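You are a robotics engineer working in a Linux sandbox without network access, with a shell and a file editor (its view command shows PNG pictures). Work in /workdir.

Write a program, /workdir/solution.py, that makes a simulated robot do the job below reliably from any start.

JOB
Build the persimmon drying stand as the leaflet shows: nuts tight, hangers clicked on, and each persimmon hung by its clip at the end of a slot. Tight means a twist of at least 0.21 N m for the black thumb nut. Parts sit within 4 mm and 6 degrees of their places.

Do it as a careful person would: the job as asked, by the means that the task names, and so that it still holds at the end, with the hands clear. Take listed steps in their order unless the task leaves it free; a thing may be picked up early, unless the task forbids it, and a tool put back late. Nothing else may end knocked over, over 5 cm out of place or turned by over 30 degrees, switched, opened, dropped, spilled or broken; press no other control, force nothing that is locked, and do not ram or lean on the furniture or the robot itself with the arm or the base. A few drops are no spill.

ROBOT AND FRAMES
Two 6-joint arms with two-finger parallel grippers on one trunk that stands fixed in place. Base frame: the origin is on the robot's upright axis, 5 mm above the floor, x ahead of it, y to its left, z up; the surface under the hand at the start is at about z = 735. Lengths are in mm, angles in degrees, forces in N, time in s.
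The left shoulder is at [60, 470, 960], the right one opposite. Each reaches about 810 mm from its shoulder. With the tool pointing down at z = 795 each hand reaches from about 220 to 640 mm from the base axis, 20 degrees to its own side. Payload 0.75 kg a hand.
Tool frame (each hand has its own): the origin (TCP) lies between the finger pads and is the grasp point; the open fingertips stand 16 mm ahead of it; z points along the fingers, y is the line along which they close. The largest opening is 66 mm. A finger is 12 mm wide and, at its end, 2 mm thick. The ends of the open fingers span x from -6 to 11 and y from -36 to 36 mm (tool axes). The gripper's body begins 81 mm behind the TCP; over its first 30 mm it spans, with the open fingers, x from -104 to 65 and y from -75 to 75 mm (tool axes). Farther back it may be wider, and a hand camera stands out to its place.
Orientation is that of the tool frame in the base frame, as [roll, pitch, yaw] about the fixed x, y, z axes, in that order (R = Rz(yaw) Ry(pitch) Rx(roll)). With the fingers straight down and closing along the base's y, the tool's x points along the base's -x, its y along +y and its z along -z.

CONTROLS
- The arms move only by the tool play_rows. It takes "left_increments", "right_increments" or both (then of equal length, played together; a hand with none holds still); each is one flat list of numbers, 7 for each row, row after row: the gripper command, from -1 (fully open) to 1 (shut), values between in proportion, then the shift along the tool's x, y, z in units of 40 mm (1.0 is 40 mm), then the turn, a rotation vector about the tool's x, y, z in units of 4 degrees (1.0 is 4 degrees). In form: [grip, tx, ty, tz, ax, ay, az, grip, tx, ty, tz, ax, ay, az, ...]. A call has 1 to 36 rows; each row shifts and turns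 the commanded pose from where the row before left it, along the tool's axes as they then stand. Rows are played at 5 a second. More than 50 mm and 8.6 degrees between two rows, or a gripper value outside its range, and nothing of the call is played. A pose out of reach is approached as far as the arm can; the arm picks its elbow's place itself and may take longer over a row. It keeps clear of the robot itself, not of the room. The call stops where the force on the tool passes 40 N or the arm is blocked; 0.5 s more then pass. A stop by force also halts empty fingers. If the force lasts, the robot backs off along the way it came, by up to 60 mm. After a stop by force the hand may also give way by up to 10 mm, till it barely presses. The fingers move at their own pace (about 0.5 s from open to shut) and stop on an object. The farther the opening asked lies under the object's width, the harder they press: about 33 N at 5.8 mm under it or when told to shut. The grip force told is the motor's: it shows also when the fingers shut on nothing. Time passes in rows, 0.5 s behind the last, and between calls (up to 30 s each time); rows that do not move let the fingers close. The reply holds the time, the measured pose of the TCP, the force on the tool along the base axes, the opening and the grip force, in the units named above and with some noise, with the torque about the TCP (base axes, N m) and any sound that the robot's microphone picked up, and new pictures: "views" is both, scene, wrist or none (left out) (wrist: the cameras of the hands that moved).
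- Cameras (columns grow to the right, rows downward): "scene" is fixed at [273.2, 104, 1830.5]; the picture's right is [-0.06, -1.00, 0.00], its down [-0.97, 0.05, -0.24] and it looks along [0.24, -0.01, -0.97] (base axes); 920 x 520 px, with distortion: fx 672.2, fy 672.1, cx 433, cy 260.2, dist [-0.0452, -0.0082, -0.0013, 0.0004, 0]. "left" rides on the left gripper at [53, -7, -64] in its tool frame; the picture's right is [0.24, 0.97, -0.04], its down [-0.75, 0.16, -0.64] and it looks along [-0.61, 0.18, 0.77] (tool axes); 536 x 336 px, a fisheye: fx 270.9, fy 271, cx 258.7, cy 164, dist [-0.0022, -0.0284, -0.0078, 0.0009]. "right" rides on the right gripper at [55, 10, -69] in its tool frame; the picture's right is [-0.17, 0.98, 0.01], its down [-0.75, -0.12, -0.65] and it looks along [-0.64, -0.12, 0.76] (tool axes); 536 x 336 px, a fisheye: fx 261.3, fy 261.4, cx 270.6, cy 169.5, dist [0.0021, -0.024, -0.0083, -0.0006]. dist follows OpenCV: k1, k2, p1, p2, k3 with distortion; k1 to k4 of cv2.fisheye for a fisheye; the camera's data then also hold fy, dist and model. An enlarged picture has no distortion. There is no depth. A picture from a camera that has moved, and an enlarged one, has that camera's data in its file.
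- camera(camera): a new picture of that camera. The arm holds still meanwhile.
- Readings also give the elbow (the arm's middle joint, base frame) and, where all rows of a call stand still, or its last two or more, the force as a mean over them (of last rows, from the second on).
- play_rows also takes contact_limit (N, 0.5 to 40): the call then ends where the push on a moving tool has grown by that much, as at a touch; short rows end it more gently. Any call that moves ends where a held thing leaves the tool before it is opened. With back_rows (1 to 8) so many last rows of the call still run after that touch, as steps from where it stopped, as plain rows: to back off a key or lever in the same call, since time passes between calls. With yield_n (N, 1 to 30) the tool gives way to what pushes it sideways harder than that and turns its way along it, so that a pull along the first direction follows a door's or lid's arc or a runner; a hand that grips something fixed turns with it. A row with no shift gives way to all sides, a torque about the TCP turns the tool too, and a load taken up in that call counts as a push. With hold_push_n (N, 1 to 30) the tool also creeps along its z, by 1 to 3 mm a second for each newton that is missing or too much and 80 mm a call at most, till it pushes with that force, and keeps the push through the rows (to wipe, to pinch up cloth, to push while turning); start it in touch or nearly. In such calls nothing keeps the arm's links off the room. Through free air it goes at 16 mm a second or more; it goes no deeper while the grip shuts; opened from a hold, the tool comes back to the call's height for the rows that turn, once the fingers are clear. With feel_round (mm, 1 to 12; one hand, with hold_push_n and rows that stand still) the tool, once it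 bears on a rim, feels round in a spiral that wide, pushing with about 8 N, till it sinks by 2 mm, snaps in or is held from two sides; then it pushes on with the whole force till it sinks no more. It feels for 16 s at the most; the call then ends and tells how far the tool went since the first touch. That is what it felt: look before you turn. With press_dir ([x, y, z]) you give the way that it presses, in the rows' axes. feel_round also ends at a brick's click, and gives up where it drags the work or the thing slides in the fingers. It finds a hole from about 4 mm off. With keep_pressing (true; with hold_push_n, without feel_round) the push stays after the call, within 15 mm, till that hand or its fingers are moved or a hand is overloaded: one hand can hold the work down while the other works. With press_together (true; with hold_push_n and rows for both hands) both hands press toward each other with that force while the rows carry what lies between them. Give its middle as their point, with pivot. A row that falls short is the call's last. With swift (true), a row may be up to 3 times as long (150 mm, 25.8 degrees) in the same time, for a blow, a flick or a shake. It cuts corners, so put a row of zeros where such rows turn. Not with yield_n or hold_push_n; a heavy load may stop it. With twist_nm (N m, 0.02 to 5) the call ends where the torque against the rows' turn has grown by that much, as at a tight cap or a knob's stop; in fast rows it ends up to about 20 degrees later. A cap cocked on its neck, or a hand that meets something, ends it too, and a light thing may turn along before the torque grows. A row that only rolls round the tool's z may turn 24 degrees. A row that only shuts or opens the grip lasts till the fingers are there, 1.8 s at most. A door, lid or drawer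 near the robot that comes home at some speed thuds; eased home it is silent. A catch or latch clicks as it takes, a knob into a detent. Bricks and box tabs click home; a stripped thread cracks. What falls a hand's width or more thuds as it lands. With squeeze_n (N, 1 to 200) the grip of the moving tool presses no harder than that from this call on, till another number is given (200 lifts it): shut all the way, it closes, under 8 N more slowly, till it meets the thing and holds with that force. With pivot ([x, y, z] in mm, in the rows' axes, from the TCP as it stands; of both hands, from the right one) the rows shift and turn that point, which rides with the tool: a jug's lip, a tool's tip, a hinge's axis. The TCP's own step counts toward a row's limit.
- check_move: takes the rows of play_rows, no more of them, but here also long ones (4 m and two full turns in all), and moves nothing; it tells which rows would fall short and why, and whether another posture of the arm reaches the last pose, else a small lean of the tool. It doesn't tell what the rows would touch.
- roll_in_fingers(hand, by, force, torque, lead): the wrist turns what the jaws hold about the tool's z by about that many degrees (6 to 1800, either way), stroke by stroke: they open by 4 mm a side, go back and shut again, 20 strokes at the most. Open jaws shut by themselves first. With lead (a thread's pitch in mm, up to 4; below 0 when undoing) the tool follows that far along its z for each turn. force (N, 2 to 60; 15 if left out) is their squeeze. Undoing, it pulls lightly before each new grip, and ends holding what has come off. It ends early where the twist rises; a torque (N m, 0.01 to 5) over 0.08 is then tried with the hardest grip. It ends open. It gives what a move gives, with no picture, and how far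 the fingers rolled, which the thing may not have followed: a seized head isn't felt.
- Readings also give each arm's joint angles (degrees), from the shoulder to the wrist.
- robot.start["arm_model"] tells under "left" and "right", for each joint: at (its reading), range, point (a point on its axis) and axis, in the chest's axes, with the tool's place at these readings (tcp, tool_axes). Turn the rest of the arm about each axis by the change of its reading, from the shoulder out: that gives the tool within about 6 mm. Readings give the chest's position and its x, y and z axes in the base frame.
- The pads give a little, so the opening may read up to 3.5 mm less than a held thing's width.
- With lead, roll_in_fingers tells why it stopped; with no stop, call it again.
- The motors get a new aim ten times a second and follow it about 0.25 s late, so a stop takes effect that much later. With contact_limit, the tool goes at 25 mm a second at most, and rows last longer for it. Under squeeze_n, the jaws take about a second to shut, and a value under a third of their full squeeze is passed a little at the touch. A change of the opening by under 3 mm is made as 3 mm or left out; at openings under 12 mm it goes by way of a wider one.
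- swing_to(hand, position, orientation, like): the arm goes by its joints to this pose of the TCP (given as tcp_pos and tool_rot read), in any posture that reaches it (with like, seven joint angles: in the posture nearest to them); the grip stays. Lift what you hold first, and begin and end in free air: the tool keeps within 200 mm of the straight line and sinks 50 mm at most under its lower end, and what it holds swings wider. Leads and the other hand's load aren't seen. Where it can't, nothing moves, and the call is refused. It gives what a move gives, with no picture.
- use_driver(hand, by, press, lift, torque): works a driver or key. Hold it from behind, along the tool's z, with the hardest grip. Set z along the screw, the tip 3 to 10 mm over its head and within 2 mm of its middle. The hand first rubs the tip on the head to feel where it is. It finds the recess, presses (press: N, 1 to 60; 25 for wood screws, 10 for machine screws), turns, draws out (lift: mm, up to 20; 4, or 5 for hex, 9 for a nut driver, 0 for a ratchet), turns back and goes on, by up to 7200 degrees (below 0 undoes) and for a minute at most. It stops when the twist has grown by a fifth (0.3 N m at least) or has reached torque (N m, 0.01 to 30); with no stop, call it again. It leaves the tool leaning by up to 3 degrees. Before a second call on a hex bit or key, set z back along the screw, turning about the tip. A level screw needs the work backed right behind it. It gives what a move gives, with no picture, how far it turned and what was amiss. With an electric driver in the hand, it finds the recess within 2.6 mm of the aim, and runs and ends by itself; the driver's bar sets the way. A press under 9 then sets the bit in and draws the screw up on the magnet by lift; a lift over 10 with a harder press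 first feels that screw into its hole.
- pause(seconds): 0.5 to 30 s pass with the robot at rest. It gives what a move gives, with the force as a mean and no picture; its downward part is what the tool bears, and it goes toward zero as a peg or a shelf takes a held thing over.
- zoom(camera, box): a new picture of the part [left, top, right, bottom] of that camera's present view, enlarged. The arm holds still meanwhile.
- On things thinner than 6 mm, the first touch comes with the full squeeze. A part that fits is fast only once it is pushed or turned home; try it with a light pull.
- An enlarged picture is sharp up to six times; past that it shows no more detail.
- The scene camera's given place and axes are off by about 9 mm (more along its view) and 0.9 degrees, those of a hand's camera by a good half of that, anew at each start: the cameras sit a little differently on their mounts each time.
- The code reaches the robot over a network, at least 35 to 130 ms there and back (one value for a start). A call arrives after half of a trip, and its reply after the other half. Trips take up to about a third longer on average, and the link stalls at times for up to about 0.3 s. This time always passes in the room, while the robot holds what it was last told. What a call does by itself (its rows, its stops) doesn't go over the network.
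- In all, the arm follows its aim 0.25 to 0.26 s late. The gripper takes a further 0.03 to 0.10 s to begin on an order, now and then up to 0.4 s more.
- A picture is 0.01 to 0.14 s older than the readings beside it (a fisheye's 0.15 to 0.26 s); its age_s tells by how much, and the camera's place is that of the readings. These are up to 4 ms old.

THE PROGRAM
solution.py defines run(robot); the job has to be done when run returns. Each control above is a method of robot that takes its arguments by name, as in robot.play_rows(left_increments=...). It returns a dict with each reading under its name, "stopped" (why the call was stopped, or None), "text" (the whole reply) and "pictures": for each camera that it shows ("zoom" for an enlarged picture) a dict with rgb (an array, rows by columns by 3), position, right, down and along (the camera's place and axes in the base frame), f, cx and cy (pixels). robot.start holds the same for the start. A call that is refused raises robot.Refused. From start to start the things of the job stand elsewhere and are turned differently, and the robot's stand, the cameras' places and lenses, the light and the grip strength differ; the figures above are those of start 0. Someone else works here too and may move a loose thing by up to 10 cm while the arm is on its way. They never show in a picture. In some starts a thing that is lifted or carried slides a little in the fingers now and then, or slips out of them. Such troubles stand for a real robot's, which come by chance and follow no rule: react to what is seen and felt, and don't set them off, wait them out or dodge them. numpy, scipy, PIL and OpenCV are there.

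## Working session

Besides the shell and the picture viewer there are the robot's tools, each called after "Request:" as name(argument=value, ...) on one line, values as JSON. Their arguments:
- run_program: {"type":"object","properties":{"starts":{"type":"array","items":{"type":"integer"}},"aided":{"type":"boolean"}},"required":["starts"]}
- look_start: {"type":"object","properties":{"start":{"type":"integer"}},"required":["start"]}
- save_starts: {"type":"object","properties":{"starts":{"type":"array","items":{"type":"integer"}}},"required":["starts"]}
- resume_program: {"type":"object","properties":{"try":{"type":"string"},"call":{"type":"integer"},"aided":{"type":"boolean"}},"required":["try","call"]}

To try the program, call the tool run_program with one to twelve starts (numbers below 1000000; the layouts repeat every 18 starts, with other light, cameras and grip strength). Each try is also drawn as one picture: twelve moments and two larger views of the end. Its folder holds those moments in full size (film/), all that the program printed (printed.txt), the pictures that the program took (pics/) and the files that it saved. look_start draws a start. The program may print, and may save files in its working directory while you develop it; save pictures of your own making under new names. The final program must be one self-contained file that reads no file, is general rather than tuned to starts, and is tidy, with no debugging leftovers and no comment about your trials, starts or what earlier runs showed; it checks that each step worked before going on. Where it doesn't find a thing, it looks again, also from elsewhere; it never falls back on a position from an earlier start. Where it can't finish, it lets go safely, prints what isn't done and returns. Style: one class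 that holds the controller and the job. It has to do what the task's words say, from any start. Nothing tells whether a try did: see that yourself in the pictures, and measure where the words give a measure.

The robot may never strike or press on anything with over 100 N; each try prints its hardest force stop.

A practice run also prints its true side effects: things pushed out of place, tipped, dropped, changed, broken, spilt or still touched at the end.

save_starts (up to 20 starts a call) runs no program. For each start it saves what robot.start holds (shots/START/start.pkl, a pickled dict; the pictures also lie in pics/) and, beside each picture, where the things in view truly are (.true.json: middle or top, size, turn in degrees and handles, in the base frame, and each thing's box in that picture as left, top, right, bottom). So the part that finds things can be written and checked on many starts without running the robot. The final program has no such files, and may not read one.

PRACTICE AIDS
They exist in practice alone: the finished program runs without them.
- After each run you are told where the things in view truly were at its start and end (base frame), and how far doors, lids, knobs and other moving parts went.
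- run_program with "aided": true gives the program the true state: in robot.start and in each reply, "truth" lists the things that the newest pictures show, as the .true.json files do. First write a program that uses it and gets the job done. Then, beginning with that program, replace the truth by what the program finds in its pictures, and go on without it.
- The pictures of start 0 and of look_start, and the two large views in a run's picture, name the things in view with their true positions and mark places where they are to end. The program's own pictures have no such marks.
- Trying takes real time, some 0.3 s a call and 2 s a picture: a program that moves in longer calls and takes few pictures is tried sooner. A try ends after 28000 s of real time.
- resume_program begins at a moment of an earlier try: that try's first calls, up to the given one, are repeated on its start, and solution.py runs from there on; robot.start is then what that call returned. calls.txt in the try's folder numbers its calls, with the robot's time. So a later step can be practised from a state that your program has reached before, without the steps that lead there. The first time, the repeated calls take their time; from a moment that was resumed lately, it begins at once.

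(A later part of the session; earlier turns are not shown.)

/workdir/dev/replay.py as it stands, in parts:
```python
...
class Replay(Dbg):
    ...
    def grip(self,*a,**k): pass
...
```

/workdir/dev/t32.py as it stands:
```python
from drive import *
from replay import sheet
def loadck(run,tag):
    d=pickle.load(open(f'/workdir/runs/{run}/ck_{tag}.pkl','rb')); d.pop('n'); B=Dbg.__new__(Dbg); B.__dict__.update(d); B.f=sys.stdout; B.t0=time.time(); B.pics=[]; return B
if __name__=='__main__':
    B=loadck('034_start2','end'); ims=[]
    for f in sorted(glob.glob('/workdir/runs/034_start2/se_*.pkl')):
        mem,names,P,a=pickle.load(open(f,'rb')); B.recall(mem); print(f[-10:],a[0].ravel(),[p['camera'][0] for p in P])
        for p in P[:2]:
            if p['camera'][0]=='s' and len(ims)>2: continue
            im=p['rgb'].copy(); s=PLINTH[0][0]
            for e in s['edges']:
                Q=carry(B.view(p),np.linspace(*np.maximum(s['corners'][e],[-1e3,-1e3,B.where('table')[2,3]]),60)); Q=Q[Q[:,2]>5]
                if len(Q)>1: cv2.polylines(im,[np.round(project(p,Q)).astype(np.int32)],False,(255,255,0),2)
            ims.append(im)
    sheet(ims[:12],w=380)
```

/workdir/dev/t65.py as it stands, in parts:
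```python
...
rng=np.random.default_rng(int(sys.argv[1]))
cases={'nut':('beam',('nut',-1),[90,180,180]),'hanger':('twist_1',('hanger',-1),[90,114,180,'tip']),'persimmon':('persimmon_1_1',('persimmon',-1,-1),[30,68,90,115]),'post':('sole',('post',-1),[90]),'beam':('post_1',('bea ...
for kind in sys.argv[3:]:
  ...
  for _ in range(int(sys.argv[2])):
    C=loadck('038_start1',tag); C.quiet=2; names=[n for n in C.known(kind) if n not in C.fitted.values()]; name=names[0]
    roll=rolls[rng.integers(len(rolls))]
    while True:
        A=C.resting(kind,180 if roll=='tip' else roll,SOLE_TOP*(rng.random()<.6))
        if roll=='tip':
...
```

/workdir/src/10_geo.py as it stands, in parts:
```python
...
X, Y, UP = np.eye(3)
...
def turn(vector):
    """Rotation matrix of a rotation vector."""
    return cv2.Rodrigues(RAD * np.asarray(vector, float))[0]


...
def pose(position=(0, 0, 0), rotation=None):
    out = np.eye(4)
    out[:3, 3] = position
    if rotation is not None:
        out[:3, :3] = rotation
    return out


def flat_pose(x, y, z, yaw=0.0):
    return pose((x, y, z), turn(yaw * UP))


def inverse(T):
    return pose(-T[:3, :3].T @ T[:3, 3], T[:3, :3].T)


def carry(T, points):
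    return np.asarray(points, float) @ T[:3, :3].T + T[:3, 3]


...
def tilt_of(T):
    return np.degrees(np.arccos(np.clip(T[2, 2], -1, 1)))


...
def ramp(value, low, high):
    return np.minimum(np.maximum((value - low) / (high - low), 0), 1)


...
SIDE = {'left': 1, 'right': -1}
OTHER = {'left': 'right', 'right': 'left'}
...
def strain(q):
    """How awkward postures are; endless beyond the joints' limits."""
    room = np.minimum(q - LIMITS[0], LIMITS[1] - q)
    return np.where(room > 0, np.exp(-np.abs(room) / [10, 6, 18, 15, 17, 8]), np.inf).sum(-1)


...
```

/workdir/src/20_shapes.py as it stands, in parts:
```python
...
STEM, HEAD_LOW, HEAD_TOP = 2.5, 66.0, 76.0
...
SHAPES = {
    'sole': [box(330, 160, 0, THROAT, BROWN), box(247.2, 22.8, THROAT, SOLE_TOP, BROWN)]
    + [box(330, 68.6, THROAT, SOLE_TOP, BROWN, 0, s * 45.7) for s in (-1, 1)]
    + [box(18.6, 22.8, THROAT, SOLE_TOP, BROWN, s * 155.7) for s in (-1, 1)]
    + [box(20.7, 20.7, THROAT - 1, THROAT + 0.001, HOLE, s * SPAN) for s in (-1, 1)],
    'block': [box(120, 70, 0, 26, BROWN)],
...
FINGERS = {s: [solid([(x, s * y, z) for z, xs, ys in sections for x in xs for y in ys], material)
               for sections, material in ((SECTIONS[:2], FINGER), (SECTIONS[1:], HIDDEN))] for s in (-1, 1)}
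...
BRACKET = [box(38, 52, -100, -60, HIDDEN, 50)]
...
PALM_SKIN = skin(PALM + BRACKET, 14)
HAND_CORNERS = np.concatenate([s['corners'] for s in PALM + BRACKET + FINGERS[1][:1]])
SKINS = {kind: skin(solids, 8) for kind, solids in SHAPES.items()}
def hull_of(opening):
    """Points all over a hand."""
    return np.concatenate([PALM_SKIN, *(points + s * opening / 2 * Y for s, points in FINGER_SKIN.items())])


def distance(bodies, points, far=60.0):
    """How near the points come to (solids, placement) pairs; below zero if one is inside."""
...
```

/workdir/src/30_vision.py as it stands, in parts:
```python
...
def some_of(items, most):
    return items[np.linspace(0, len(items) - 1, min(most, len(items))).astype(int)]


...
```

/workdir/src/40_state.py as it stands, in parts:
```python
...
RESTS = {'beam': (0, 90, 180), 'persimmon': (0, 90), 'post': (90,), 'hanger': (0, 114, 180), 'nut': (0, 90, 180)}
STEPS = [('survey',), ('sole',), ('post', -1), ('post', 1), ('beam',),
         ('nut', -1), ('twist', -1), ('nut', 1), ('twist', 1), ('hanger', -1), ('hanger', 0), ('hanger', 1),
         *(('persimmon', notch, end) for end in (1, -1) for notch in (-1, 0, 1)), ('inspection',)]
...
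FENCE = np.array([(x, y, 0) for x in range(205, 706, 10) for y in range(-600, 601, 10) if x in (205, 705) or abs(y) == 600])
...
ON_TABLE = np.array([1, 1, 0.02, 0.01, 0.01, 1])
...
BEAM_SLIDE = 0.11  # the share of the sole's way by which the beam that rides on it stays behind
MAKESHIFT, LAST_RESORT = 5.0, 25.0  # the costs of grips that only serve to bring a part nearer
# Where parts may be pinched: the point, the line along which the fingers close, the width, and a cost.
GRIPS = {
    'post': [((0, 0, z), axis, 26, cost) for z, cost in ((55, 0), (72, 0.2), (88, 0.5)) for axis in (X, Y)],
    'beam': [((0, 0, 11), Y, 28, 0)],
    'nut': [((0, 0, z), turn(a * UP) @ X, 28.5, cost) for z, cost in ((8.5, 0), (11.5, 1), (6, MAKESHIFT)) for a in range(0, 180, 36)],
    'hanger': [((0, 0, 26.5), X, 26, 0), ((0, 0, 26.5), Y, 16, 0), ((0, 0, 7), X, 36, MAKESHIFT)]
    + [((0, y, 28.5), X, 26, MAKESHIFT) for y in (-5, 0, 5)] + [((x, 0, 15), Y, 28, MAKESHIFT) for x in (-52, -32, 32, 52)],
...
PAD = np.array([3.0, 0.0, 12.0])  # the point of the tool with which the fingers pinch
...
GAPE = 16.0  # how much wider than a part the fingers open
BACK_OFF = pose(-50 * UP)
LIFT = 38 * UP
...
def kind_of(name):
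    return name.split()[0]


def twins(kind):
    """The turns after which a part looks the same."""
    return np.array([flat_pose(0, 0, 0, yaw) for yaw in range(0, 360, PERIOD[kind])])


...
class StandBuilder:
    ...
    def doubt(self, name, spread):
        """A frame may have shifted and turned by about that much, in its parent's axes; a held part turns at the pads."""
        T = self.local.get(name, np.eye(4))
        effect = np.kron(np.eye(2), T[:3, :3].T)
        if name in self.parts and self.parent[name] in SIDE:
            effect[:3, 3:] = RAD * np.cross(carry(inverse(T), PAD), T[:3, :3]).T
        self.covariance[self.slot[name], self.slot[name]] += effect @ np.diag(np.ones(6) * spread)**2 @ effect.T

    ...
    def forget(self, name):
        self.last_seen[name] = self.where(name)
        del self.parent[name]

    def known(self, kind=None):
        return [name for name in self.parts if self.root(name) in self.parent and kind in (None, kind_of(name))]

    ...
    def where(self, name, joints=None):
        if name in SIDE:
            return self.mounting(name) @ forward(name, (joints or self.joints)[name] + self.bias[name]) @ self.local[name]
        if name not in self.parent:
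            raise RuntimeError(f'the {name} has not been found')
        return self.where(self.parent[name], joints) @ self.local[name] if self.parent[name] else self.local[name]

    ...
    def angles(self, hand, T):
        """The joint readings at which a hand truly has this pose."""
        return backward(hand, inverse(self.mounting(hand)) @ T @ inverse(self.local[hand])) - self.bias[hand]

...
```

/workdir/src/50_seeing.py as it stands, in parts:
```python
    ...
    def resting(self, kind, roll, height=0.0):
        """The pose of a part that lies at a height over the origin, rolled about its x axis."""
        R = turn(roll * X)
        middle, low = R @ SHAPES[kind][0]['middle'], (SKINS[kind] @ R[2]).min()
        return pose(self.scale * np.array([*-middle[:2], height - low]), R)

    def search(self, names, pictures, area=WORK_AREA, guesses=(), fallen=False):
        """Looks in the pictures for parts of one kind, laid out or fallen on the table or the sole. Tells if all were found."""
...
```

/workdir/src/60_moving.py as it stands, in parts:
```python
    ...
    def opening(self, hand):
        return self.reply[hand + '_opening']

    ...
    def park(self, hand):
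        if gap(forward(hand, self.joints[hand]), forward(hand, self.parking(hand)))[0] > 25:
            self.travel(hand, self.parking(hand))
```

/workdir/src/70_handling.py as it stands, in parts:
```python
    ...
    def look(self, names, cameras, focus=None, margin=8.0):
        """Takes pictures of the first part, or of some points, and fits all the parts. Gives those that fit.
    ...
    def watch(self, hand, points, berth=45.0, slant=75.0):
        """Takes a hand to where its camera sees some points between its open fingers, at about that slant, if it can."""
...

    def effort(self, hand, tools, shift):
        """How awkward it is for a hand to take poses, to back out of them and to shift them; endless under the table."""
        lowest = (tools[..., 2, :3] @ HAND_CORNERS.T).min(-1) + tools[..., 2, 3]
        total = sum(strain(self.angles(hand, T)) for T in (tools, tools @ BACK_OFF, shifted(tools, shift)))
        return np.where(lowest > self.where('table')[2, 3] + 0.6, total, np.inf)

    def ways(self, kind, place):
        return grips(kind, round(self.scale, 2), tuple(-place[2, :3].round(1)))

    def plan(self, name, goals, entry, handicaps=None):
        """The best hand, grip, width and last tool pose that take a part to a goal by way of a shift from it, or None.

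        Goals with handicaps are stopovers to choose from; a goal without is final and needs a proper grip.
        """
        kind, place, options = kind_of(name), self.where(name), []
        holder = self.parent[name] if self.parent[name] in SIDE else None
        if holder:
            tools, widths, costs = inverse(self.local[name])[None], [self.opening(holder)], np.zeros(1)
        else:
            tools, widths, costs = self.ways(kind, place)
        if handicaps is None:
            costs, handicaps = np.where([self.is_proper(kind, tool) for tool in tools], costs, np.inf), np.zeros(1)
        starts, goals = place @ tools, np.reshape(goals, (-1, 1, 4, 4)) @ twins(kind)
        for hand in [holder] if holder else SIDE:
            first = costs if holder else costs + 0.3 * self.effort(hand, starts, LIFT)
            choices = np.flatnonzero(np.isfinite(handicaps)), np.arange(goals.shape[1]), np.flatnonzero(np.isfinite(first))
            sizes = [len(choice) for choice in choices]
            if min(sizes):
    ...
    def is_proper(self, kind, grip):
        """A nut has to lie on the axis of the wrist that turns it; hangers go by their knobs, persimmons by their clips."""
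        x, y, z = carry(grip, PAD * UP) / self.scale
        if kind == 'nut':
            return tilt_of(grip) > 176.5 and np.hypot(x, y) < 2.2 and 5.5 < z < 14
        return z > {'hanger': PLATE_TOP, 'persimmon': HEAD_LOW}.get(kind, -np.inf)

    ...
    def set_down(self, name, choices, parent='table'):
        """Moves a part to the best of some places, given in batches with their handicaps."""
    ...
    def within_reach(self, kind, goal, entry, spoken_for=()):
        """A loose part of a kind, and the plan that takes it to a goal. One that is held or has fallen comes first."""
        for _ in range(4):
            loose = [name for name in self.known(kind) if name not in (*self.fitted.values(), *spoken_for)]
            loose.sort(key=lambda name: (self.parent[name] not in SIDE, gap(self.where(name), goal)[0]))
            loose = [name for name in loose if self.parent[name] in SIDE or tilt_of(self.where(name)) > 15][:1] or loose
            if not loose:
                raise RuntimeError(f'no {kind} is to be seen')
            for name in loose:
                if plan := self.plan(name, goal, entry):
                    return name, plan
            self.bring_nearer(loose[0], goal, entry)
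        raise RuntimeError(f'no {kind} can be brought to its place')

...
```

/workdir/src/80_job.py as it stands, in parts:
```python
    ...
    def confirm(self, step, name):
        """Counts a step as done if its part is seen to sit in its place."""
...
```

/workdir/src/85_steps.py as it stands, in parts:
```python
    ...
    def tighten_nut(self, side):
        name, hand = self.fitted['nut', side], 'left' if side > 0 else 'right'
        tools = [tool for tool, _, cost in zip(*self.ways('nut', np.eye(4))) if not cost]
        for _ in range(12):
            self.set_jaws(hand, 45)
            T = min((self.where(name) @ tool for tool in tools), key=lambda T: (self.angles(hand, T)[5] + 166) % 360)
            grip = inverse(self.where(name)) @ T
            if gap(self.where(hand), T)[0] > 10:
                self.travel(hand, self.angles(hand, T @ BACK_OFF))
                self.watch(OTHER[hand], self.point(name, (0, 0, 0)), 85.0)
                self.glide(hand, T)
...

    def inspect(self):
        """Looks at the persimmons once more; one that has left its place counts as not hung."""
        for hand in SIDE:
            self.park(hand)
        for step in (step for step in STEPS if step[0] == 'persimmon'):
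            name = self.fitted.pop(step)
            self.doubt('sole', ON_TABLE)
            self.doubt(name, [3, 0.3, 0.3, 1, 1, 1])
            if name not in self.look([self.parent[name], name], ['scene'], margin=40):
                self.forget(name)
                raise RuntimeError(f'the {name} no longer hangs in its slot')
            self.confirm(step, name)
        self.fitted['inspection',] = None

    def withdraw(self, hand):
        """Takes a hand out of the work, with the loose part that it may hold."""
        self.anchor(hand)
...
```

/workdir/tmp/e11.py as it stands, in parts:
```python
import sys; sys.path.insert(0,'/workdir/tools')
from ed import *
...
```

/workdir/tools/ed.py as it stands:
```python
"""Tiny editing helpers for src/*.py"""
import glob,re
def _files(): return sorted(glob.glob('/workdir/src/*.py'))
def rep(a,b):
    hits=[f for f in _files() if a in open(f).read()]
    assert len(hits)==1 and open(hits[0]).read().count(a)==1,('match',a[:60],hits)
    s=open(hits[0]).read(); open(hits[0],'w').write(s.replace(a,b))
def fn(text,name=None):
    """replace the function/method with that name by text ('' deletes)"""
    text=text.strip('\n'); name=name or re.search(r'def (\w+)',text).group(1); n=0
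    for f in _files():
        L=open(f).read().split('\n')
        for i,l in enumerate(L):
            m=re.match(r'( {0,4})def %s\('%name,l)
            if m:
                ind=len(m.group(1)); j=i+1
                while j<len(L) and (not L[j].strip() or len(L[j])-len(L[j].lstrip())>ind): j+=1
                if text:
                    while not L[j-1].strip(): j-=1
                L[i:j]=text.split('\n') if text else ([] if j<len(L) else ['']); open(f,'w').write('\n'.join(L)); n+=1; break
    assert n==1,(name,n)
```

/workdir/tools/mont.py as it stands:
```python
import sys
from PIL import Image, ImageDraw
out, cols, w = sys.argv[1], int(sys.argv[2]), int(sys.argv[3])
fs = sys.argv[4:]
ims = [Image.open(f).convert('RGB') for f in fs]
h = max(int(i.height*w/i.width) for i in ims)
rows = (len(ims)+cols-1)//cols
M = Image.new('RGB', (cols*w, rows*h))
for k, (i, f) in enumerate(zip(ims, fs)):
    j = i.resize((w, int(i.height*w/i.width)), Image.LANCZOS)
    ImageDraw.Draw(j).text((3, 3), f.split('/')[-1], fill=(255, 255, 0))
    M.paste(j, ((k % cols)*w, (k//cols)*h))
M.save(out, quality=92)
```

View /workdir/tmp/a.jpg

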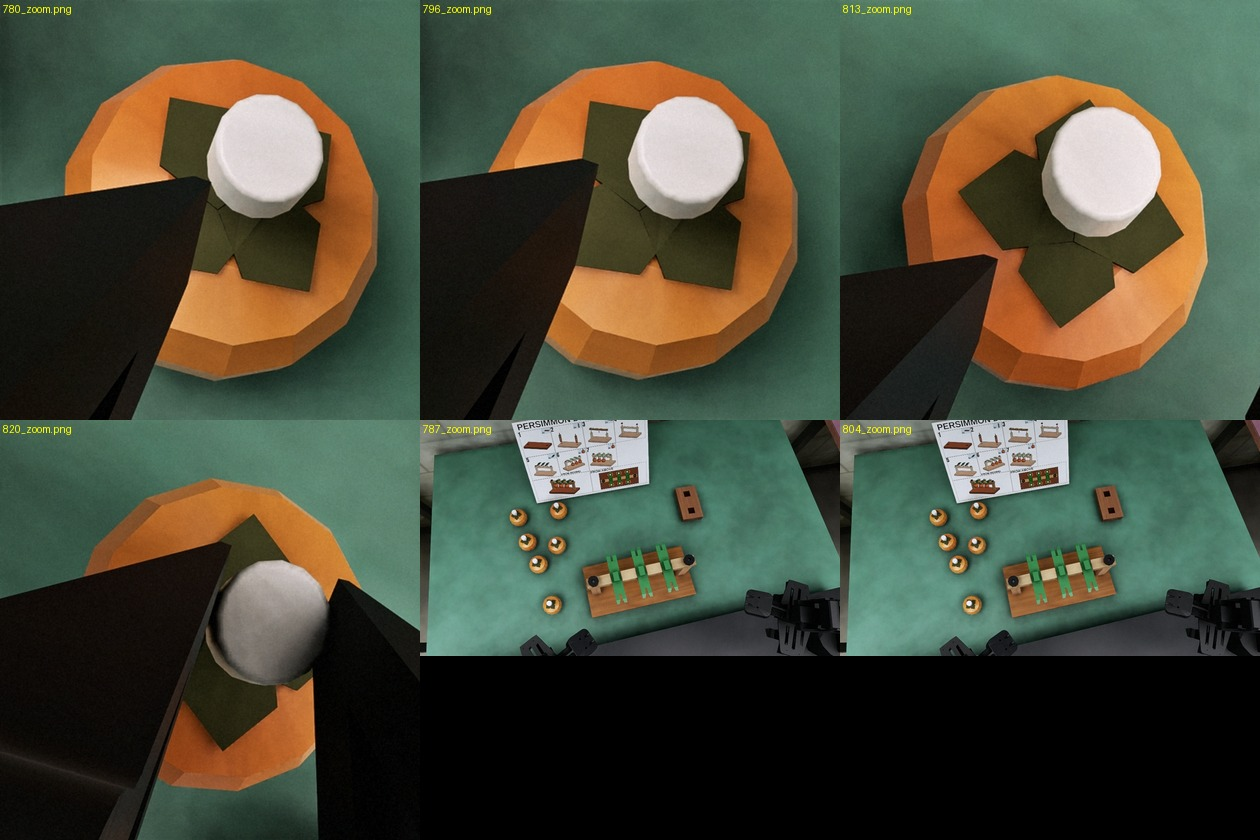

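```bash
cd /workdir && cat > tools/cl <<'E'
#!/usr/bin/env python3
"""cl RUN a b : calls with durations and picture numbers"""
import sys,glob,re
d='/workdir/runs/'+sys.argv[1]; P=sorted(int(re.search(r'(\d+)_zoom',f).group(1)) for f in glob.glob(d+'/pics/*_zoom.png')); k=0; t0=0; out=[]
for l in open(d+'/calls.txt'):
    n,t,_,c=l.split()[:4]; n=int(n); t=float(t)
    s=f'z{P[k]}' if c=='zoom' else (f'S{n}' if c=='swing_to' else f'{t-t0:.1f}'); k+=c=='zoom'; t0=t
    if int(sys.argv[2])<=n<=int(sys.argv[3]): out.append(s)
print(*out)
E
chmod +x tools/cl; tools/cl 042_start108 795 885; tools/cl 042_start118 705 800; tools/cl 042_start115 50 330
```

```text
0.8 0.7 0.8 1.3 2.8 z850 8.5 1.3 4.1 z854 2.4 z856 z857 z858 z859 1.2 0.8 0.8 0.7 0.8 0.8 0.8 0.8 0.7 0.8 1.0 0.8 0.7 0.8 0.7 0.8 0.7 2.0 2.0 1.9 2.0 2.0 1.9 2.0 2.0 0.9 S836 3.4 S838 3.4 1.3 9.7 z893 z894 z895 6.6 z897 z898 z899 z900 z901 z902 z903 4.1 1.2 4.1 z907 2.2 z909 z910 z911 z913 1.2 0.7 0.8 0.8 0.7 0.9 0.7 0.8 0.8 0.7 0.8 0.7 0.8 0.8 0.7 0.8 0.8 0.7 0.8 0.7 0.8 0.8 0.7 0.8
0.9 0.8 1.4 2.8 z756 7.5 1.3 4.1 z760 2.3 z762 z763 z764 z765 1.2 0.8 0.9 0.8 0.8 0.9 0.9 0.8 0.8 0.9 0.8 0.8 0.9 0.8 0.8 2.0 2.0 2.1 2.0 0.9 0.8 0.8 0.8 0.9 0.8 0.8 0.8 1.1 S747 3.4 S749 3.4 1.5 8.9 z801 z802 z803 6.4 z805 z806 z807 z808 z809 z810 z811 3.4 1.3 4.2 z816 2.2 z818 z819 z820 z821 1.2 0.9 0.8 0.8 0.8 0.8 0.8 0.9 0.8 0.8 0.8 0.9 0.8 1.4 2.6 z837 z838 z839 4.8 1.3 5.7 z843 2.7 0.9 0.8 0.8 1.4 2.9
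z61 z63 z64 z65 z66 z67 z68 5.6 4.1 z72 z73 z74 S62 S63 3.4 3.7 z80 z81 z82 z83 z84 z85 z86 4.9 4.3 z90 1.4 4.5 z93 11.9 1.4 4.6 z98 2.7 0.8 0.7 0.8 0.8 2.4 2.8 z107 5.9 z110 2.5 0.8 0.8 1.6 2.6 z116 z117 z118 1.7 3.8 z122 2.5 0.8 0.8 0.8 0.8 2.2 2.8 z131 2.9 z133 2.5 0.8 0.8 1.4 2.6 z140 z141 z142 1.6 5.7 z145 2.7 0.8 2.4 2.7 z151 5.9 z153 2.5 0.8 0.8 0.8 1.4 2.6 z161 z162 z163 4.4 1.4 7.6 z168 2.7 0.9 1.4 2.8 z173 4.0 z175 2.6 0.8 1.0 0.7 2.3 2.6 z183 z184 z185 1.6 10.5 1.6 13.6 z191 z192 z193 14.1 0.8 2.4 2.8 0.8 0.8 2.4 0.8 1.4 1.1 1.2 1.3 1.1 1.4 1.2 1.2 1.2 1.2 1.2 1.3 1.2 1.0 2.8 3.0 z220 z221 z222 4.6 1.4 3.5 z227 2.6 0.8 0.8 0.8 0.8 0.8 1.4 2.8 z236 2.3 z238 2.6 0.8 0.8 1.8 2.5 z245 z246 z247 4.7 2.3 4.1 z251 2.8 0.8 0.8 1.4 2.8 z258 4.4 z260 2.5 0.8 1.8 2.6 z265 z266 z267 2.7 3.1 z271 2.8 0.8 0.8 1.4 2.8 z277 3.6 z279 2.6 0.8 0.8 2.0 2.6 z285 z286 z287 1.8 2.2 z291 2.8 0.8 0.8 0.8 0.7 0.8 0.8 1.4 2.8 z301 3.6 z303 2.5 0.9 0.8 2.3 2.6 z310 z311 z312 1.9 3.0 z315 2.8 0.8 0.8 0.8 1.4 2.7 z322 5.0 z324 2.6 0.8 1.8 2.6 z330 z331 z332 S298 S299 3.4 4.7 z337 z338 z339 z340 z341 z342 z343 5.3 4.1 z346 2.7 0.8 0.8 1.4 2.8 z353 5.1 z355 2.5 0.8 1.8 2.6 z360 z361 z362 1.6 9.4 1.4 9.6
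```

```bash
cd /workdir/runs && python ../tools/mont.py ../tmp/a.jpg 4 340 042_start108/pics/{856,857,893,894}_zoom.png 042_start118/pics/{762,763,801,802}_zoom.png 042_start115/pics/{72,222,247,337}_zoom.png
```

```text
Traceback (most recent call last):
  File "/workdir/runs/../tools/mont.py", line 5, in <module>
    ims = [Image.open(f).convert('RGB') for f in fs]
           ~~~~~~~~~~^^^
FileNotFoundError: [Errno 2] No such file or directory: '042_start115/pics/72_zoom.png'
```

View /workdir/tmp/a.jpg

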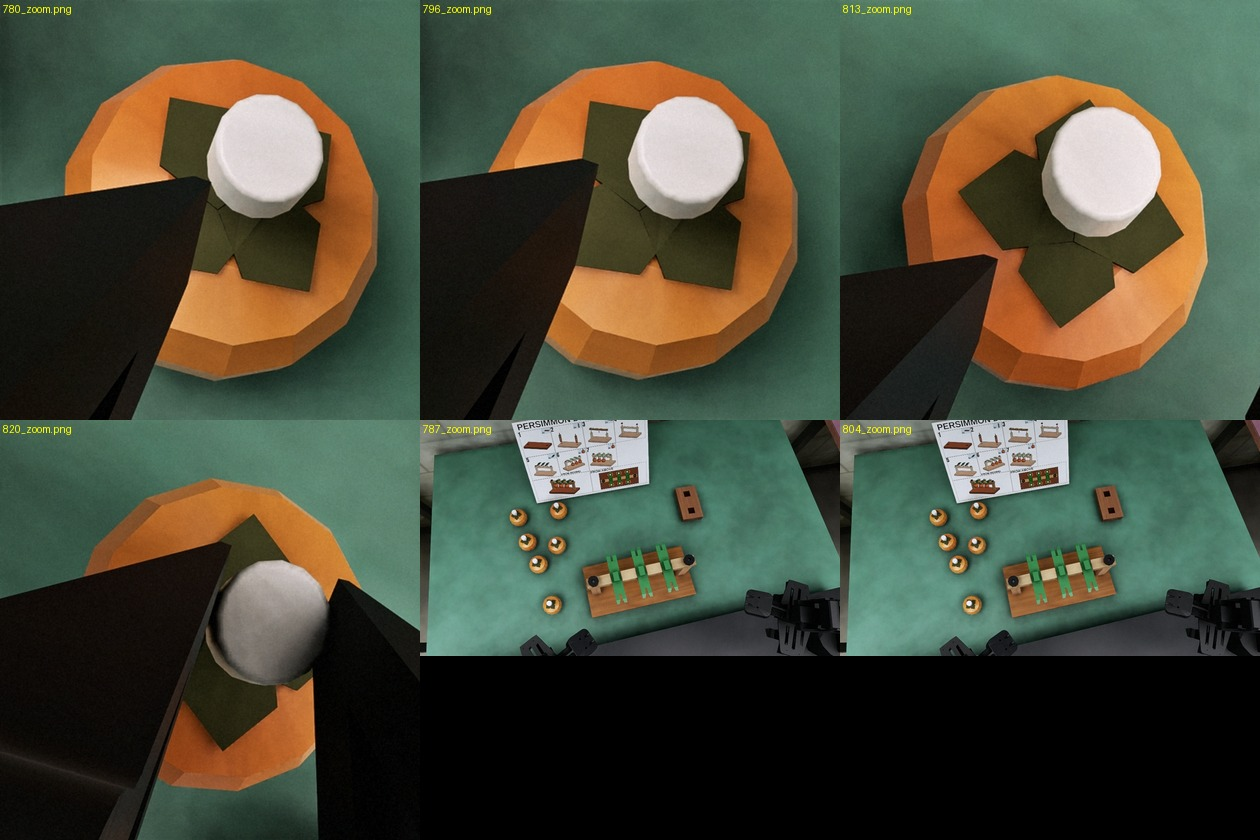

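```bash
cd /workdir/runs && python ../tools/mont.py ../tmp/b.jpg 4 340 042_start108/pics/{856,857,893,894}_zoom.png 042_start118/pics/{762,763,801,802}_zoom.png 042_start115/pics/{072,080,247,337}_zoom.png
```

```text
(no output)
```

View /workdir/tmp/b.jpg

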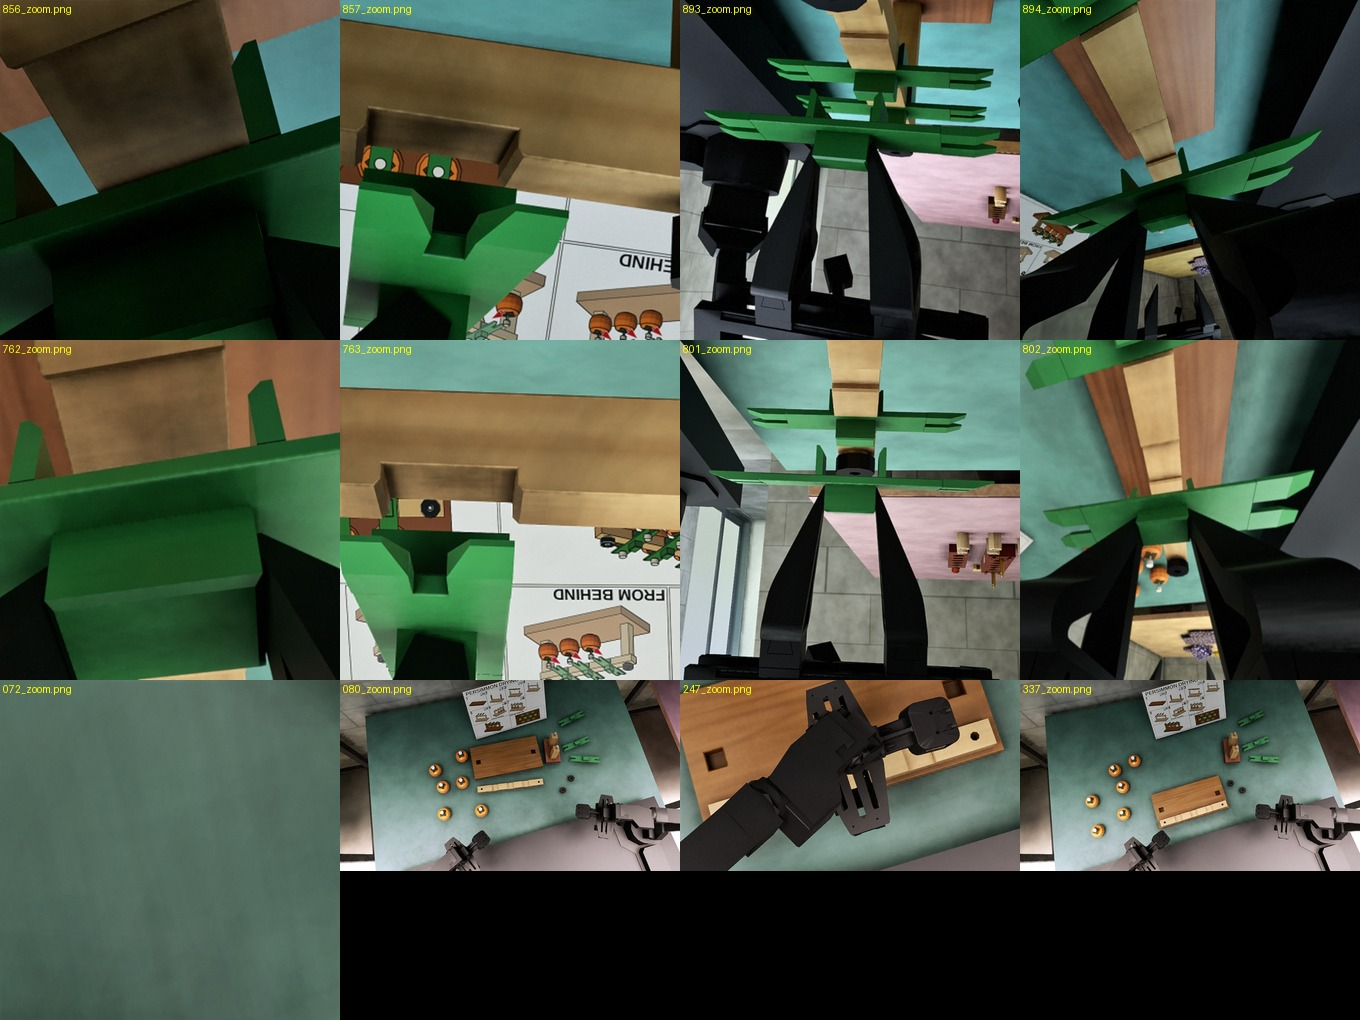

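```bash
cd /workdir && for d in runs/03[4-9]_* ; do grep -q sabotage $d/log.txt && continue; x=$(grep -E "TROUBLE|FOUND|thud" $d/log.txt | sed 's/.*\[ *[0-9]* *\([0-9]*\)\] /\1 /; s/TROUBLE //' | cut -c1-70 | head -8 | tr '\n' '|'); echo "${d##*/} $(tail -1 $d/log.txt | cut -c6-12) $x"; done
```

```text
034_start1    497] 262 the sole is not where it was|309 the sole is not where it was|355 the sole is not where it was|401 the sole is not where it was|488 the sole did not follow the fingers|
034_start2   1862] 357 the nut 2 cannot be brought to its place|1416 REPLY {'stopped': 'stopped in row 29 (left hand): the held thing |1416 the arm was stopped: stopped in row 29 (left hand): the held thin|1461 FOUND persimmon 6 [465.5 376.5 796.1] 115.0 [-9.9 -40.0 10.4 0.0 |1560 the persimmon 6 is not where it was|1751 FOUND persimmon 6 [183.1 90.1 759.3] 89.99 [-3.0 4.9 -1.7 0.0 -0.|1751 the persimmon 6 cannot be brought to its place|1797 the persimmon 6 cannot be brought to its place|
034_start3    594] 136 the persimmon 6 is not where it was|297 FOUND persimmon 6 [343.9 135.2 742.0] 0.01 [-1.1 1.2 0.7 0.0 0.0]|447 the sole is not where it was|493 the sole is not where it was|538 the sole is not where it was|583 the sole is not where it was|
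034_start4    484] 291 the sole is not where it was|337 the sole is not where it was|383 the sole is not where it was|428 the sole is not where it was|474 the sole is not where it was|
034_start5   1540] 488 the post 2 does not go into its socket|
034_start6   1487] 
035_start1 2@88r:0 430 the nut 2 is not where it was|458 FOUND beam [323.2 27.9 764.3] 0.01 [-1.8 -1.1 -1.3 0.1 0.0]|497 FOUND nut 2 [259.7 -288.6 737.5] 0.0 [-3.3 -1.6 -1.3 -0.6 0.0]|
035_start11 2@96r:0 554 the nut 1 is not where it was|594 FOUND nut 1 [259.8 -311.5 742.2] 0.01 [3.8 1.5 -0.2 -4.3 0.0]|610 the nut 1 is not where it was|645 FOUND nut 1 [259.8 -311.6 742.1] 0.01 [3.8 1.4 -0.3 -4.5 0.0]|
035_start12    790] 619 the beam is not where it was|647 FOUND beam [327.8 61.9 764.6] 0.01 [-5.2 -2.1 -1.0 -0.6 0.0]|
035_start17    649] 482 the sole did not follow the fingers|519 FOUND sole [459.1 54.9 732.4] 0.09 [1.1 -1.1 0.0 -0.2 0.1]|574 FOUND beam [355.7 -31.9 768.7] 164.95 [25.9 -67.7 -8.4 0.1 148.9]|574 the beam cannot be moved|612 the beam cannot be moved|624 the beam cannot be moved|637 the beam cannot be moved|649 the beam cannot be moved|
035_start3    690] 338 the sole is not where it was|570 the place for the post 2 is not to be seen|602 FOUND beam [323.2 -32.2 785.5] 175.67 [5.0 0.7 -2.1 -0.6 175.7]|
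035_start4    724] 261 the beam is not where it was|292 FOUND beam [370.5 -86.2 739.3] 0.06 [-0.5 -0.2 -1.2 0.4 0.1]|
035_start8    784] 426 the nut 2 is not where it was|464 FOUND nut 2 [330.7 -311.8 742.9] 0.02 [-0.3 0.2 -0.9 0.1 0.0]|487 the nut 2 is not where it was|528 FOUND nut 2 [330.9 -311.7 742.9] 0.02 [-0.1 0.3 -0.9 0.1 0.0]|
035_start9    758] 290 the sole is not where it was|379 the sole is not where it was|
036_start1    149] 
036_start11    143] 
036_start13    148] 
036_start14    148] 
036_start15    138] 
036_start17    148] 
036_start3    134] 
036_start7    151] 
037_start17    492] 253 the arm was stopped: stopped in row 7 (left hand): the held thing |275 FOUND persimmon 2 [342.2 252.2 732.9] 0.01 [0.2 -1.8 -0.1 0.0 0.0]|417 the arm was stopped: stopped in row 13 (left hand): the force on t|478 FOUND sole [361.3 17.3 732.4] 0.04 [0.3 -0.7 0.0 -0.3 0.0]|492 FOUND beam [328.6 54.3 782.4] 179.2 [0.8 -0.7 -1.2 -0.2 179.2]|492 the beam cannot be moved|
037_start3    467] 185 the beam is not where it was|205 FOUND beam [399.4 69.2 741.5] 0.04 [5.4 1.2 0.1 -0.4 0.0]|303 the sole or the beam did not follow the fingers|467 the post 2 has slipped|
038_start1   1570] 
038_start11   1594] 
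038_start13   1600] 259 the sole or the beam did not follow the fingers|308 the nut 1 has not stayed where it was put|333 FOUND nut 1 [259.4 -287.6 745.5] 0.01 [0.4 4.4 -2.3 -8.3 0.0]|
038_start14   1772] 355 the sole or the beam did not follow the fingers|437 the sole or the beam did not follow the fingers|519 the arm was stopped: stopped in row 3 (left hand): the force on th|547 FOUND sole [361.3 76.2 742.2] 0.03 [-0.7 -0.8 -1.4 0.5 0.0]|
038_start15   1173] 709 the arm was stopped: stopped in row 8 (right hand): the held thing|1135 the hanger 2 cannot be moved|1152 the hanger 2 cannot be moved|1156 the hanger 2 cannot be moved|1161 the hanger 2 cannot be moved|1165 the hanger 2 cannot be moved|1169 the hanger 2 cannot be moved|1173 the hanger 2 cannot be moved|
038_start17   1918] 146 the nut 2 is not where it was|172 FOUND nut 2 [381.8 -40.3 732.2] 0.0 [1.8 -2.3 -0.3 1.0 0.0]|279 the arm was stopped: stopped in row 14 (left hand): the held thing|298 FOUND persimmon 6 [445.0 410.7 738.5] 29.98 [3.9 -3.2 -0.8 0.0 1.0|437 the sole or the beam did not follow the fingers|1526 REPLY {'stopped': 'stopped in row 29 (left hand): the held thing |1526 the arm was stopped: stopped in row 29 (left hand): the held thin|1552 FOUND persimmon 5 [495.1 27.8 732.1] 0.01 [2.1 -2.2 -0.8 0.0 0.0]|
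038_start3   1658] 274 the sole or the beam did not follow the fingers|1017 the arm was stopped: stopped in row 1 (right hand): the force on |1268 the arm was stopped: stopped in row 6 (left hand): the held thing|1292 FOUND persimmon 6 [357.3 286.7 741.4] 0.02 [4.2 0.7 0.1 0.0 0.0]|
039_start15   1190] 
```

```bash
cd /workdir && rm -rf src_bak3 && cp -r src src_bak3 && cat > tmp/e12.py <<'E'
import sys; sys.path.insert(0,'/workdir/tools')
from ed import *
fn('''
def grips(kind, scale):
    """All ways to hold a part: poses of the tool in its frame, widths and costs."""
    out = []
    for (point, axis, width, cost), sign, lean in product(GRIPS[kind], (-1, 1), range(0, 360, 5)):
        across = sign * axis
        along = -turn(lean * across) @ UP
        R = np.column_stack([np.cross(across, along), across, along])
        tool = pose(scale * np.array(point) - R @ (PAD * UP if kind == 'nut' else PAD), R)
        if distance([(SHAPES[kind], pose(rotation=scale * np.eye(3)))], carry(tool, hull_of(scale * width + 4)), 1) > 0:
            out.append((tool, scale * width, cost))
    return [np.array(column) for column in zip(*out)]
''')
fn('''
    def effort(self, hand, tools, shift):
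        """How awkward it is for a hand to take poses, to back out of them and to shift them; endless where it can't."""
        lean, bank = np.degrees(np.arccos(np.clip(-tools[..., 2, 2], -1, 1))), np.abs(tools[..., 2, 1])
        lowest = (tools[..., 2, :3] @ HAND_CORNERS.T).min(-1) + tools[..., 2, 3]
        fair = (lean < 73) & (bank < 0.6) & (lowest > self.where('table')[2, 3] + 0.6)
        total = np.where(fair, (lean / 55)**2 + 12 * bank**2, np.inf)
        for before, after in ((pose(), pose()), (pose(), BACK_OFF), (pose(shift), pose())):
            fair = np.isfinite(total)
            total[fair] += strain(self.angles(hand, before @ tools[fair] @ after))
        return total
''')
fn('''
    def ways(self, kind):
        return grips(kind, round(self.scale, 2))
''')
rep("tools, widths, costs = self.ways(kind, place)","tools, widths, costs = self.ways(kind)")
rep("tools = [tool for tool, _, cost in zip(*self.ways('nut', np.eye(4))) if not cost]","tools = [tool for tool, _, cost in zip(*self.ways('nut')) if not cost and self.is_proper('nut', tool)]")
fn('''
    def others(self, name):
        """Points all over the other parts."""
        return np.vstack([self.point(other, SKINS[kind_of(other)]) for other in self.known() if other != name])

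    def spots(self, name, roll=0, reserved=()):
        """Free places on the table for a part that is rolled by that much, and handicaps for crowded and far ones."""
        kind, draws = kind_of(name), self.random.uniform((260, -505, 0, 0), (625, 505, 0, 360), (4000, 4))
        places = self.where('table') @ np.array([flat_pose(*draw) for draw in draws]) @ self.resting(kind, roll)
        rim = self.scale * some_of(SKINS[kind], 80) @ places[:, :2, :3].transpose(0, 2, 1) + places[:, None, :2, 3]
        room = KDTree(np.vstack([self.others(name), *reserved, FENCE])[:, :2]).query(rim, distance_upper_bound=80)[0].min(1)
        way = np.linalg.norm(places[:, :2, 3] - self.where(name)[:2, 3], axis=1)
        free = np.flatnonzero(room > 16)[:700]
        return places[free], (60 / (room + 1) + way / 200 + roll / 15)[free]
''','spots')
fn('''
    def bring_nearer(self, name, goal, entry, tried):
        """Takes a part to the next stopover on its easiest way to a goal, from grip to grip and from hand to hand."""
        kind, others = kind_of(name), KDTree(self.others(name))
        rolls = [roll for roll in RESTS[kind] if roll < tilt_of(self.where(name)) + 50] or RESTS[kind]
        places, handicaps = map(np.concatenate, zip(*(self.spots(name, roll, tried) for roll in rolls)))
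        tools, _, costs = self.ways(kind)
        proper = [self.is_proper(kind, tool) for tool in tools]
        ends = goal @ twins(kind)[:, None] @ tools
        holding = np.where(proper, [self.effort(hand, ends, entry).min(0) for hand in SIDE], np.inf)
        touching = np.array([[self.effort(hand, place @ tools, LIFT) for hand in SIDE] for place in places])
        for place, efforts in zip(places, touching):
            fair = np.isfinite(efforts).any(0)
            palms = carry(place, tools[fair, :3] @ (0, 0, -110, 1))
            efforts[:, fair] += 20 * ramp(others.query(palms, distance_upper_bound=105)[0], 105, 65)
        for _ in range(4):
            onward = handicaps + STOPOVER + 0.7 * (touching + costs).min((1, 2), initial=np.inf) * 0
            onward = handicaps + STOPOVER + (touching + costs + holding).min((1, 2))
            holding = np.minimum(holding, (touching + onward[:, None, None]).min(0))
        self.set_down(name, [(places, onward)])
''')
rep("            onward = handicaps + STOPOVER + 0.7 * (touching + costs).min((1, 2), initial=np.inf) * 0\n","")
rep("""        for _ in range(4):
            loose = [name for name in self.known(kind)""","""        tried = []
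        while len(tried) < 7:
            loose = [name for name in self.known(kind)""")
rep("            self.bring_nearer(loose[0], goal, entry)\n","            tried.append(self.point(loose[0], SKINS[kind]))\n            self.bring_nearer(loose[0], goal, entry, tried)\n")
rep("MAKESHIFT, LAST_RESORT = 5.0, 25.0","STOPOVER = 4.0  # the cost of setting a part down on its way\nMAKESHIFT, LAST_RESORT = 5.0, 25.0")
fn('''
    def inspect(self):
        """Looks at each persimmon once more; one that has left its place counts as not hung."""
        for step in (step for step in STEPS if step[0] == 'persimmon'):
            name, hand = self.fitted[step], 'left' if step[1] + step[2] > 0 else 'right'
            self.park(OTHER[hand])
            self.watch(hand, self.point(name, [(0, 0, 25), (0, 0, HEAD_TOP)]), 90.0)
            self.doubt('sole', ON_TABLE)
            self.doubt(name, [2, 0.3, 0.3, 1, 1, 1])
            del self.fitted[step]
            if name not in self.look([name, self.parent[name]], [hand, 'scene'], margin=25):
                self.forget(name)
                raise RuntimeError(f'the {name} no longer hangs in its slot')
            self.confirm(step, name)
        self.fitted['inspection',] = None
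''')
rep("'left' if step[1] + step[2] > 0 else 'right'","'left' if step[1] >= 0 else 'right'")
E
python tmp/e12.py && cd dev && sed -i "s/A=C.resting(kind,180 if roll=='tip' else roll,SOLE_TOP\*(rng.random()<.6))/A=C.resting(kind,180 if roll=='tip' else roll,SOLE_TOP*(rng.random()<.6))\n        if kind in('nut','persimmon'): A=A@flat_pose(0,0,0,18 if kind=='nut' else rng.uniform(0,360))/; s/\[90,180,180\]/[0,90,180,180]/; s/name=names\[0\]/name=names[0]; step=(step[0],int(rng.choice([-1,1])))+step[2:] if len(step)>1 else step/" t65.py && (python t65.py 1 7 nut hanger > /tmp/k1 2>&1 & python t65.py 2 7 persimmon post > /tmp/k2 2>&1; wait; cat /tmp/k1 /tmp/k2)
```

```text
nut 180 [278 359]  l140w29>90 l45w29>0 r30w29>0 r0 10s
nut 90 [587 -369]  r120w29>90 l40w29>0 l0 6s
nut 90 [280 256]  l90w29>90 l45w29>0 l0 6s
nut 180 [333 -228]  r145w29>180 r130w29>90 r40w29>0 l30w29>0 l0 14s
nut 180 [325 -63] sole l130w29>90 l50w29>0 l0 8s
nut 180 [473 248]  l135w29>90 l90w29>90 l45w29>0 r35w29>0 r0 12s
nut 180 [371 -63] sole FAIL cannot be moved 5s
hang 114 [344 -83] sole FAIL cannot be moved 2s
hang 90 [524 -113]  r60w27>0 r30 2s
hang 114 [473 -110]  r100w37>114 r80w27>114 r80w27>114 r85w27>114 r75w27>114 r85w27>114 r75w27>114 FAIL no hanger can be brought to its place 12s
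hang 90 [368 -17] sole r35 0s
hang 90 [512 81]  l110w37>114 l85w27>114 l75w27>114 l75w27>114 l75w27>114 l85w27>114 l70w27>114 FAIL no hanger can be brought to its place 13s
hang tip [285 33] sole r160w37>114 r60 3s
hang tip [541 133]  l170w29>180 l135w37>114 l65 6s
pers 68 [386 -244]  r35 1s
pers 90 [349 351]  l35 0s
pers 90 [566 85]  r55 0s
pers 68 [436 -236]  r15 0s
pers 30 [583 273]  l20 0s
pers 115 [415 107] sole l60 0s
pers 115 [464 -5]  FAIL cannot be moved 5s
post 90 [538 -389]  r75w27>90 r50 1s
post 90 [366 15] sole r45 0s
post 90 [394 -155] sole r45 0s
post 90 [400 132] sole l40 0s
post 90 [236 310]  FAIL cannot be moved 1s
post 90 [577 -312]  r100w27>90 r50 1s
post 90 [601 -390]  r60 0s
```

```bash
cd /workdir && cat > tmp/e13.py <<'E'
import sys; sys.path.insert(0,'/workdir/tools')
from ed import *
rep("PALM + BRACKET + FINGERS[1][:1]]","PALM + BRACKET + FINGERS[1]]")
fn('''
    def crowding(self, obstacles, T, width):
        """How narrowly a hand that opens round a part clears other things at a pose; endless if it doesn't."""
        room = self.room(obstacles, carry(T, hull_of(min(width + GAPE, 66))))
        return np.inf if room < 0.5 else 3 / (room + 1)

    def plan(self, name, goals, entry, handicaps=None):
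        """The best hand, grip, width and last tool pose that take a part to a goal by way of a shift from it, or None.

        Goals with handicaps are stopovers to choose from; a goal without is final and needs a proper grip.
        """
        kind, obstacles, options = kind_of(name), self.obstacles([name]), []
        holder = self.parent[name] if self.parent[name] in SIDE else None
        if holder:
            tools, widths, costs = inverse(self.local[name])[None], [self.opening(holder)], np.zeros(1)
        else:
            tools, widths, costs = self.ways(kind)
        if handicaps is None:
            costs, handicaps = np.where([self.is_proper(kind, tool) for tool in tools], costs, np.inf), np.zeros(1)
        starts, goals = self.where(name) @ tools, np.reshape(goals, (-1, 1, 4, 4)) @ twins(kind)
        for hand in [holder] if holder else SIDE:
            first = costs if holder else costs + 0.3 * self.effort(hand, starts, LIFT)
            for j in () if holder else np.flatnonzero(np.isfinite(first)):
                first[j] += self.crowding(obstacles, starts[j], widths[j])
            choices = np.flatnonzero(np.isfinite(handicaps)), np.arange(goals.shape[1]), np.flatnonzero(np.isfinite(first))
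            sizes = [len(choice) for choice in choices]
            if min(sizes):
                sample = self.random.choice(np.prod(sizes), min(np.prod(sizes), 100000), replace=False)
                i, twin, j = (choice[index] for choice, index in zip(choices, np.unravel_index(sample, sizes)))
                ends = goals[i, twin] @ tools[j]
                roll = self.angles(hand, ends)[:, 5] - self.angles(hand, starts)[j, 5]
                total = first[j] + 0.7 * self.effort(hand, ends, entry) + handicaps[i]
                total += (roll / (150 if kind == 'persimmon' else 300))**4
                options += [(total[k], hand, j[k], ends[k]) for k in np.flatnonzero(np.isfinite(total))]
        best, chosen = np.inf, None
        for total, hand, j, end in sorted(options, key=lambda option: option[0])[:2000]:
            if total > best - 0.8:
                break
            total += self.crowding(obstacles, end, widths[j])
            if total < best:
                best, chosen = total, (hand, tools[j], widths[j], end)
        return chosen
''','plan')
rep("""        proper = [self.is_proper(kind, tool) for tool in tools]
        ends = goal @ twins(kind)[:, None] @ tools
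        holding = np.where(proper, [self.effort(hand, ends, entry).min(0) for hand in SIDE], np.inf)
""","""        ends, obstacles = goal @ twins(kind)[:, None] @ tools, self.obstacles([name])
        last = np.array([self.effort(hand, ends, entry) for hand in SIDE])
        holding = np.where([self.is_proper(kind, tool) for tool in tools], last.min(1), np.inf)
        for i, j in np.argwhere(np.isfinite(holding)):
            holding[i, j] += self.crowding(obstacles, ends[last[i, :, j].argmin(), j], widths[j])
""")
rep("tools, _, costs = self.ways(kind)","tools, widths, costs = self.ways(kind)")
E
python tmp/e13.py && cd dev && (python t65.py 1 9 hanger nut > /tmp/k1 2>&1 & python t65.py 2 40 persimmon > /tmp/k2 2>&1; wait; cat /tmp/k1; grep -E "FAIL|>" /tmp/k2)
```

```text
hang 180 [278 359]  l150w37>114 r145w37>114 r60 8s
hang 114 [587 -369]  r150w37>114 l65 3s
hang 114 [280 255]  l120w37>114 l65 4s
hang tip [330 -231]  r145w37>180 l125w37>114 l65 10s
hang tip [334 -56] sole r140w29>180 l150w37>114 l65 10s
hang 180 [473 248]  l160w29>180 r145w37>114 r60 10s
hang 180 [301 391]  l145w37>114 l65 5s
hang 114 [512 81]  l135w37>114 l65 3s
hang tip [285 33] sole r160w37>114 r60 6s
nut 180 [539 137]  l140w29>90 l100w29>90 l40w29>0 l0 14s
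nut 180 [392 148] sole l130w29>90 r40w29>0 r0 11s
nut 90 [245 -325]  r110w29>90 r40w29>0 r0 8s
nut 180 [535 332]  l175w29>180 l140w29>90 l50w29>0 l0 16s
nut 180 [599 -120]  r140w29>90 r45w29>0 l25w29>0 l0 13s
nut 0 [331 40] sole r40w29>0 r0 4s
nut 90 [243 -92]  FAIL cannot be moved 4s
nut 180 [329 61] sole l135w29>90 l85w29>90 l40w29>0 l0 16s
nut 90 [553 -258]  r75w29>90 r40w29>0 r0 9s
pers 115 [464 -5]  FAIL cannot be moved 8s
pers 68 [396 126] sole l105w56>90 l35 12s
pers 115 [616 82]  l135w56>90 l95w15>90 l40 18s
pers 90 [607 72]  l105w15>90 l40 9s
pers 68 [466 -108]  r100w15>90 r35 10s
pers 30 [375 49] sole FAIL cannot be moved 11s
pers 115 [285 -150] sole r125w56>90 r35 10s
pers 90 [306 233]  l100w15>90 l35 10s
pers 115 [298 27] sole FAIL cannot be moved 9s
pers 115 [389 23] sole FAIL cannot be moved 9s
pers 115 [480 -193]  r115w15>90 r35 9s
pers 68 [595 72]  l100w15>90 l40 9s
pers 115 [475 236]  l95w15>90 l35 10s
pers 115 [278 -235]  r110w15>90 r40 10s
pers 115 [556 -29]  r100w15>90 r35 10s
pers 115 [323 226]  l110w15>90 l35 10s
```

```bash
cd /workdir && for k in post beam hanger persimmon; do echo $k $(grep -h "GRASP $k" runs/03[489]_*/log.txt | sed 's/.*lean \([0-9]*\).*/\1/' | sort -n | uniq -c | awk '{print $2"x"$1}'); done; cat dev/wrap_full.py; cat tools/lg
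```

```text
post 0x1 5x3 10x3 20x3 30x1 35x3 40x6
beam 0x3 5x3 15x13 20x4 25x2 30x3
hanger 5x1 10x4 15x14 20x1 25x5 30x3 35x1 50x1
persimmon 0x3 5x13 10x11 15x9 20x15 25x11 30x4 35x5 39x1 40x4 45x1 79x1
import sys; sys.path.insert(0,'/workdir/dev')
from drive import *
def steps(B): B.build()
def run(robot): session(robot,steps)
#!/bin/bash
sed 's/[a-z]* *[0-9]*@[0-9lrs,]*:0.00 /0 /g; s/persimmon/p/g; s/\[ *[0-9]* *\([0-9]*\)\] \([A-Za-z ]\)/|\1 \2/' "$@" | cut -c1-${W:-200}
```

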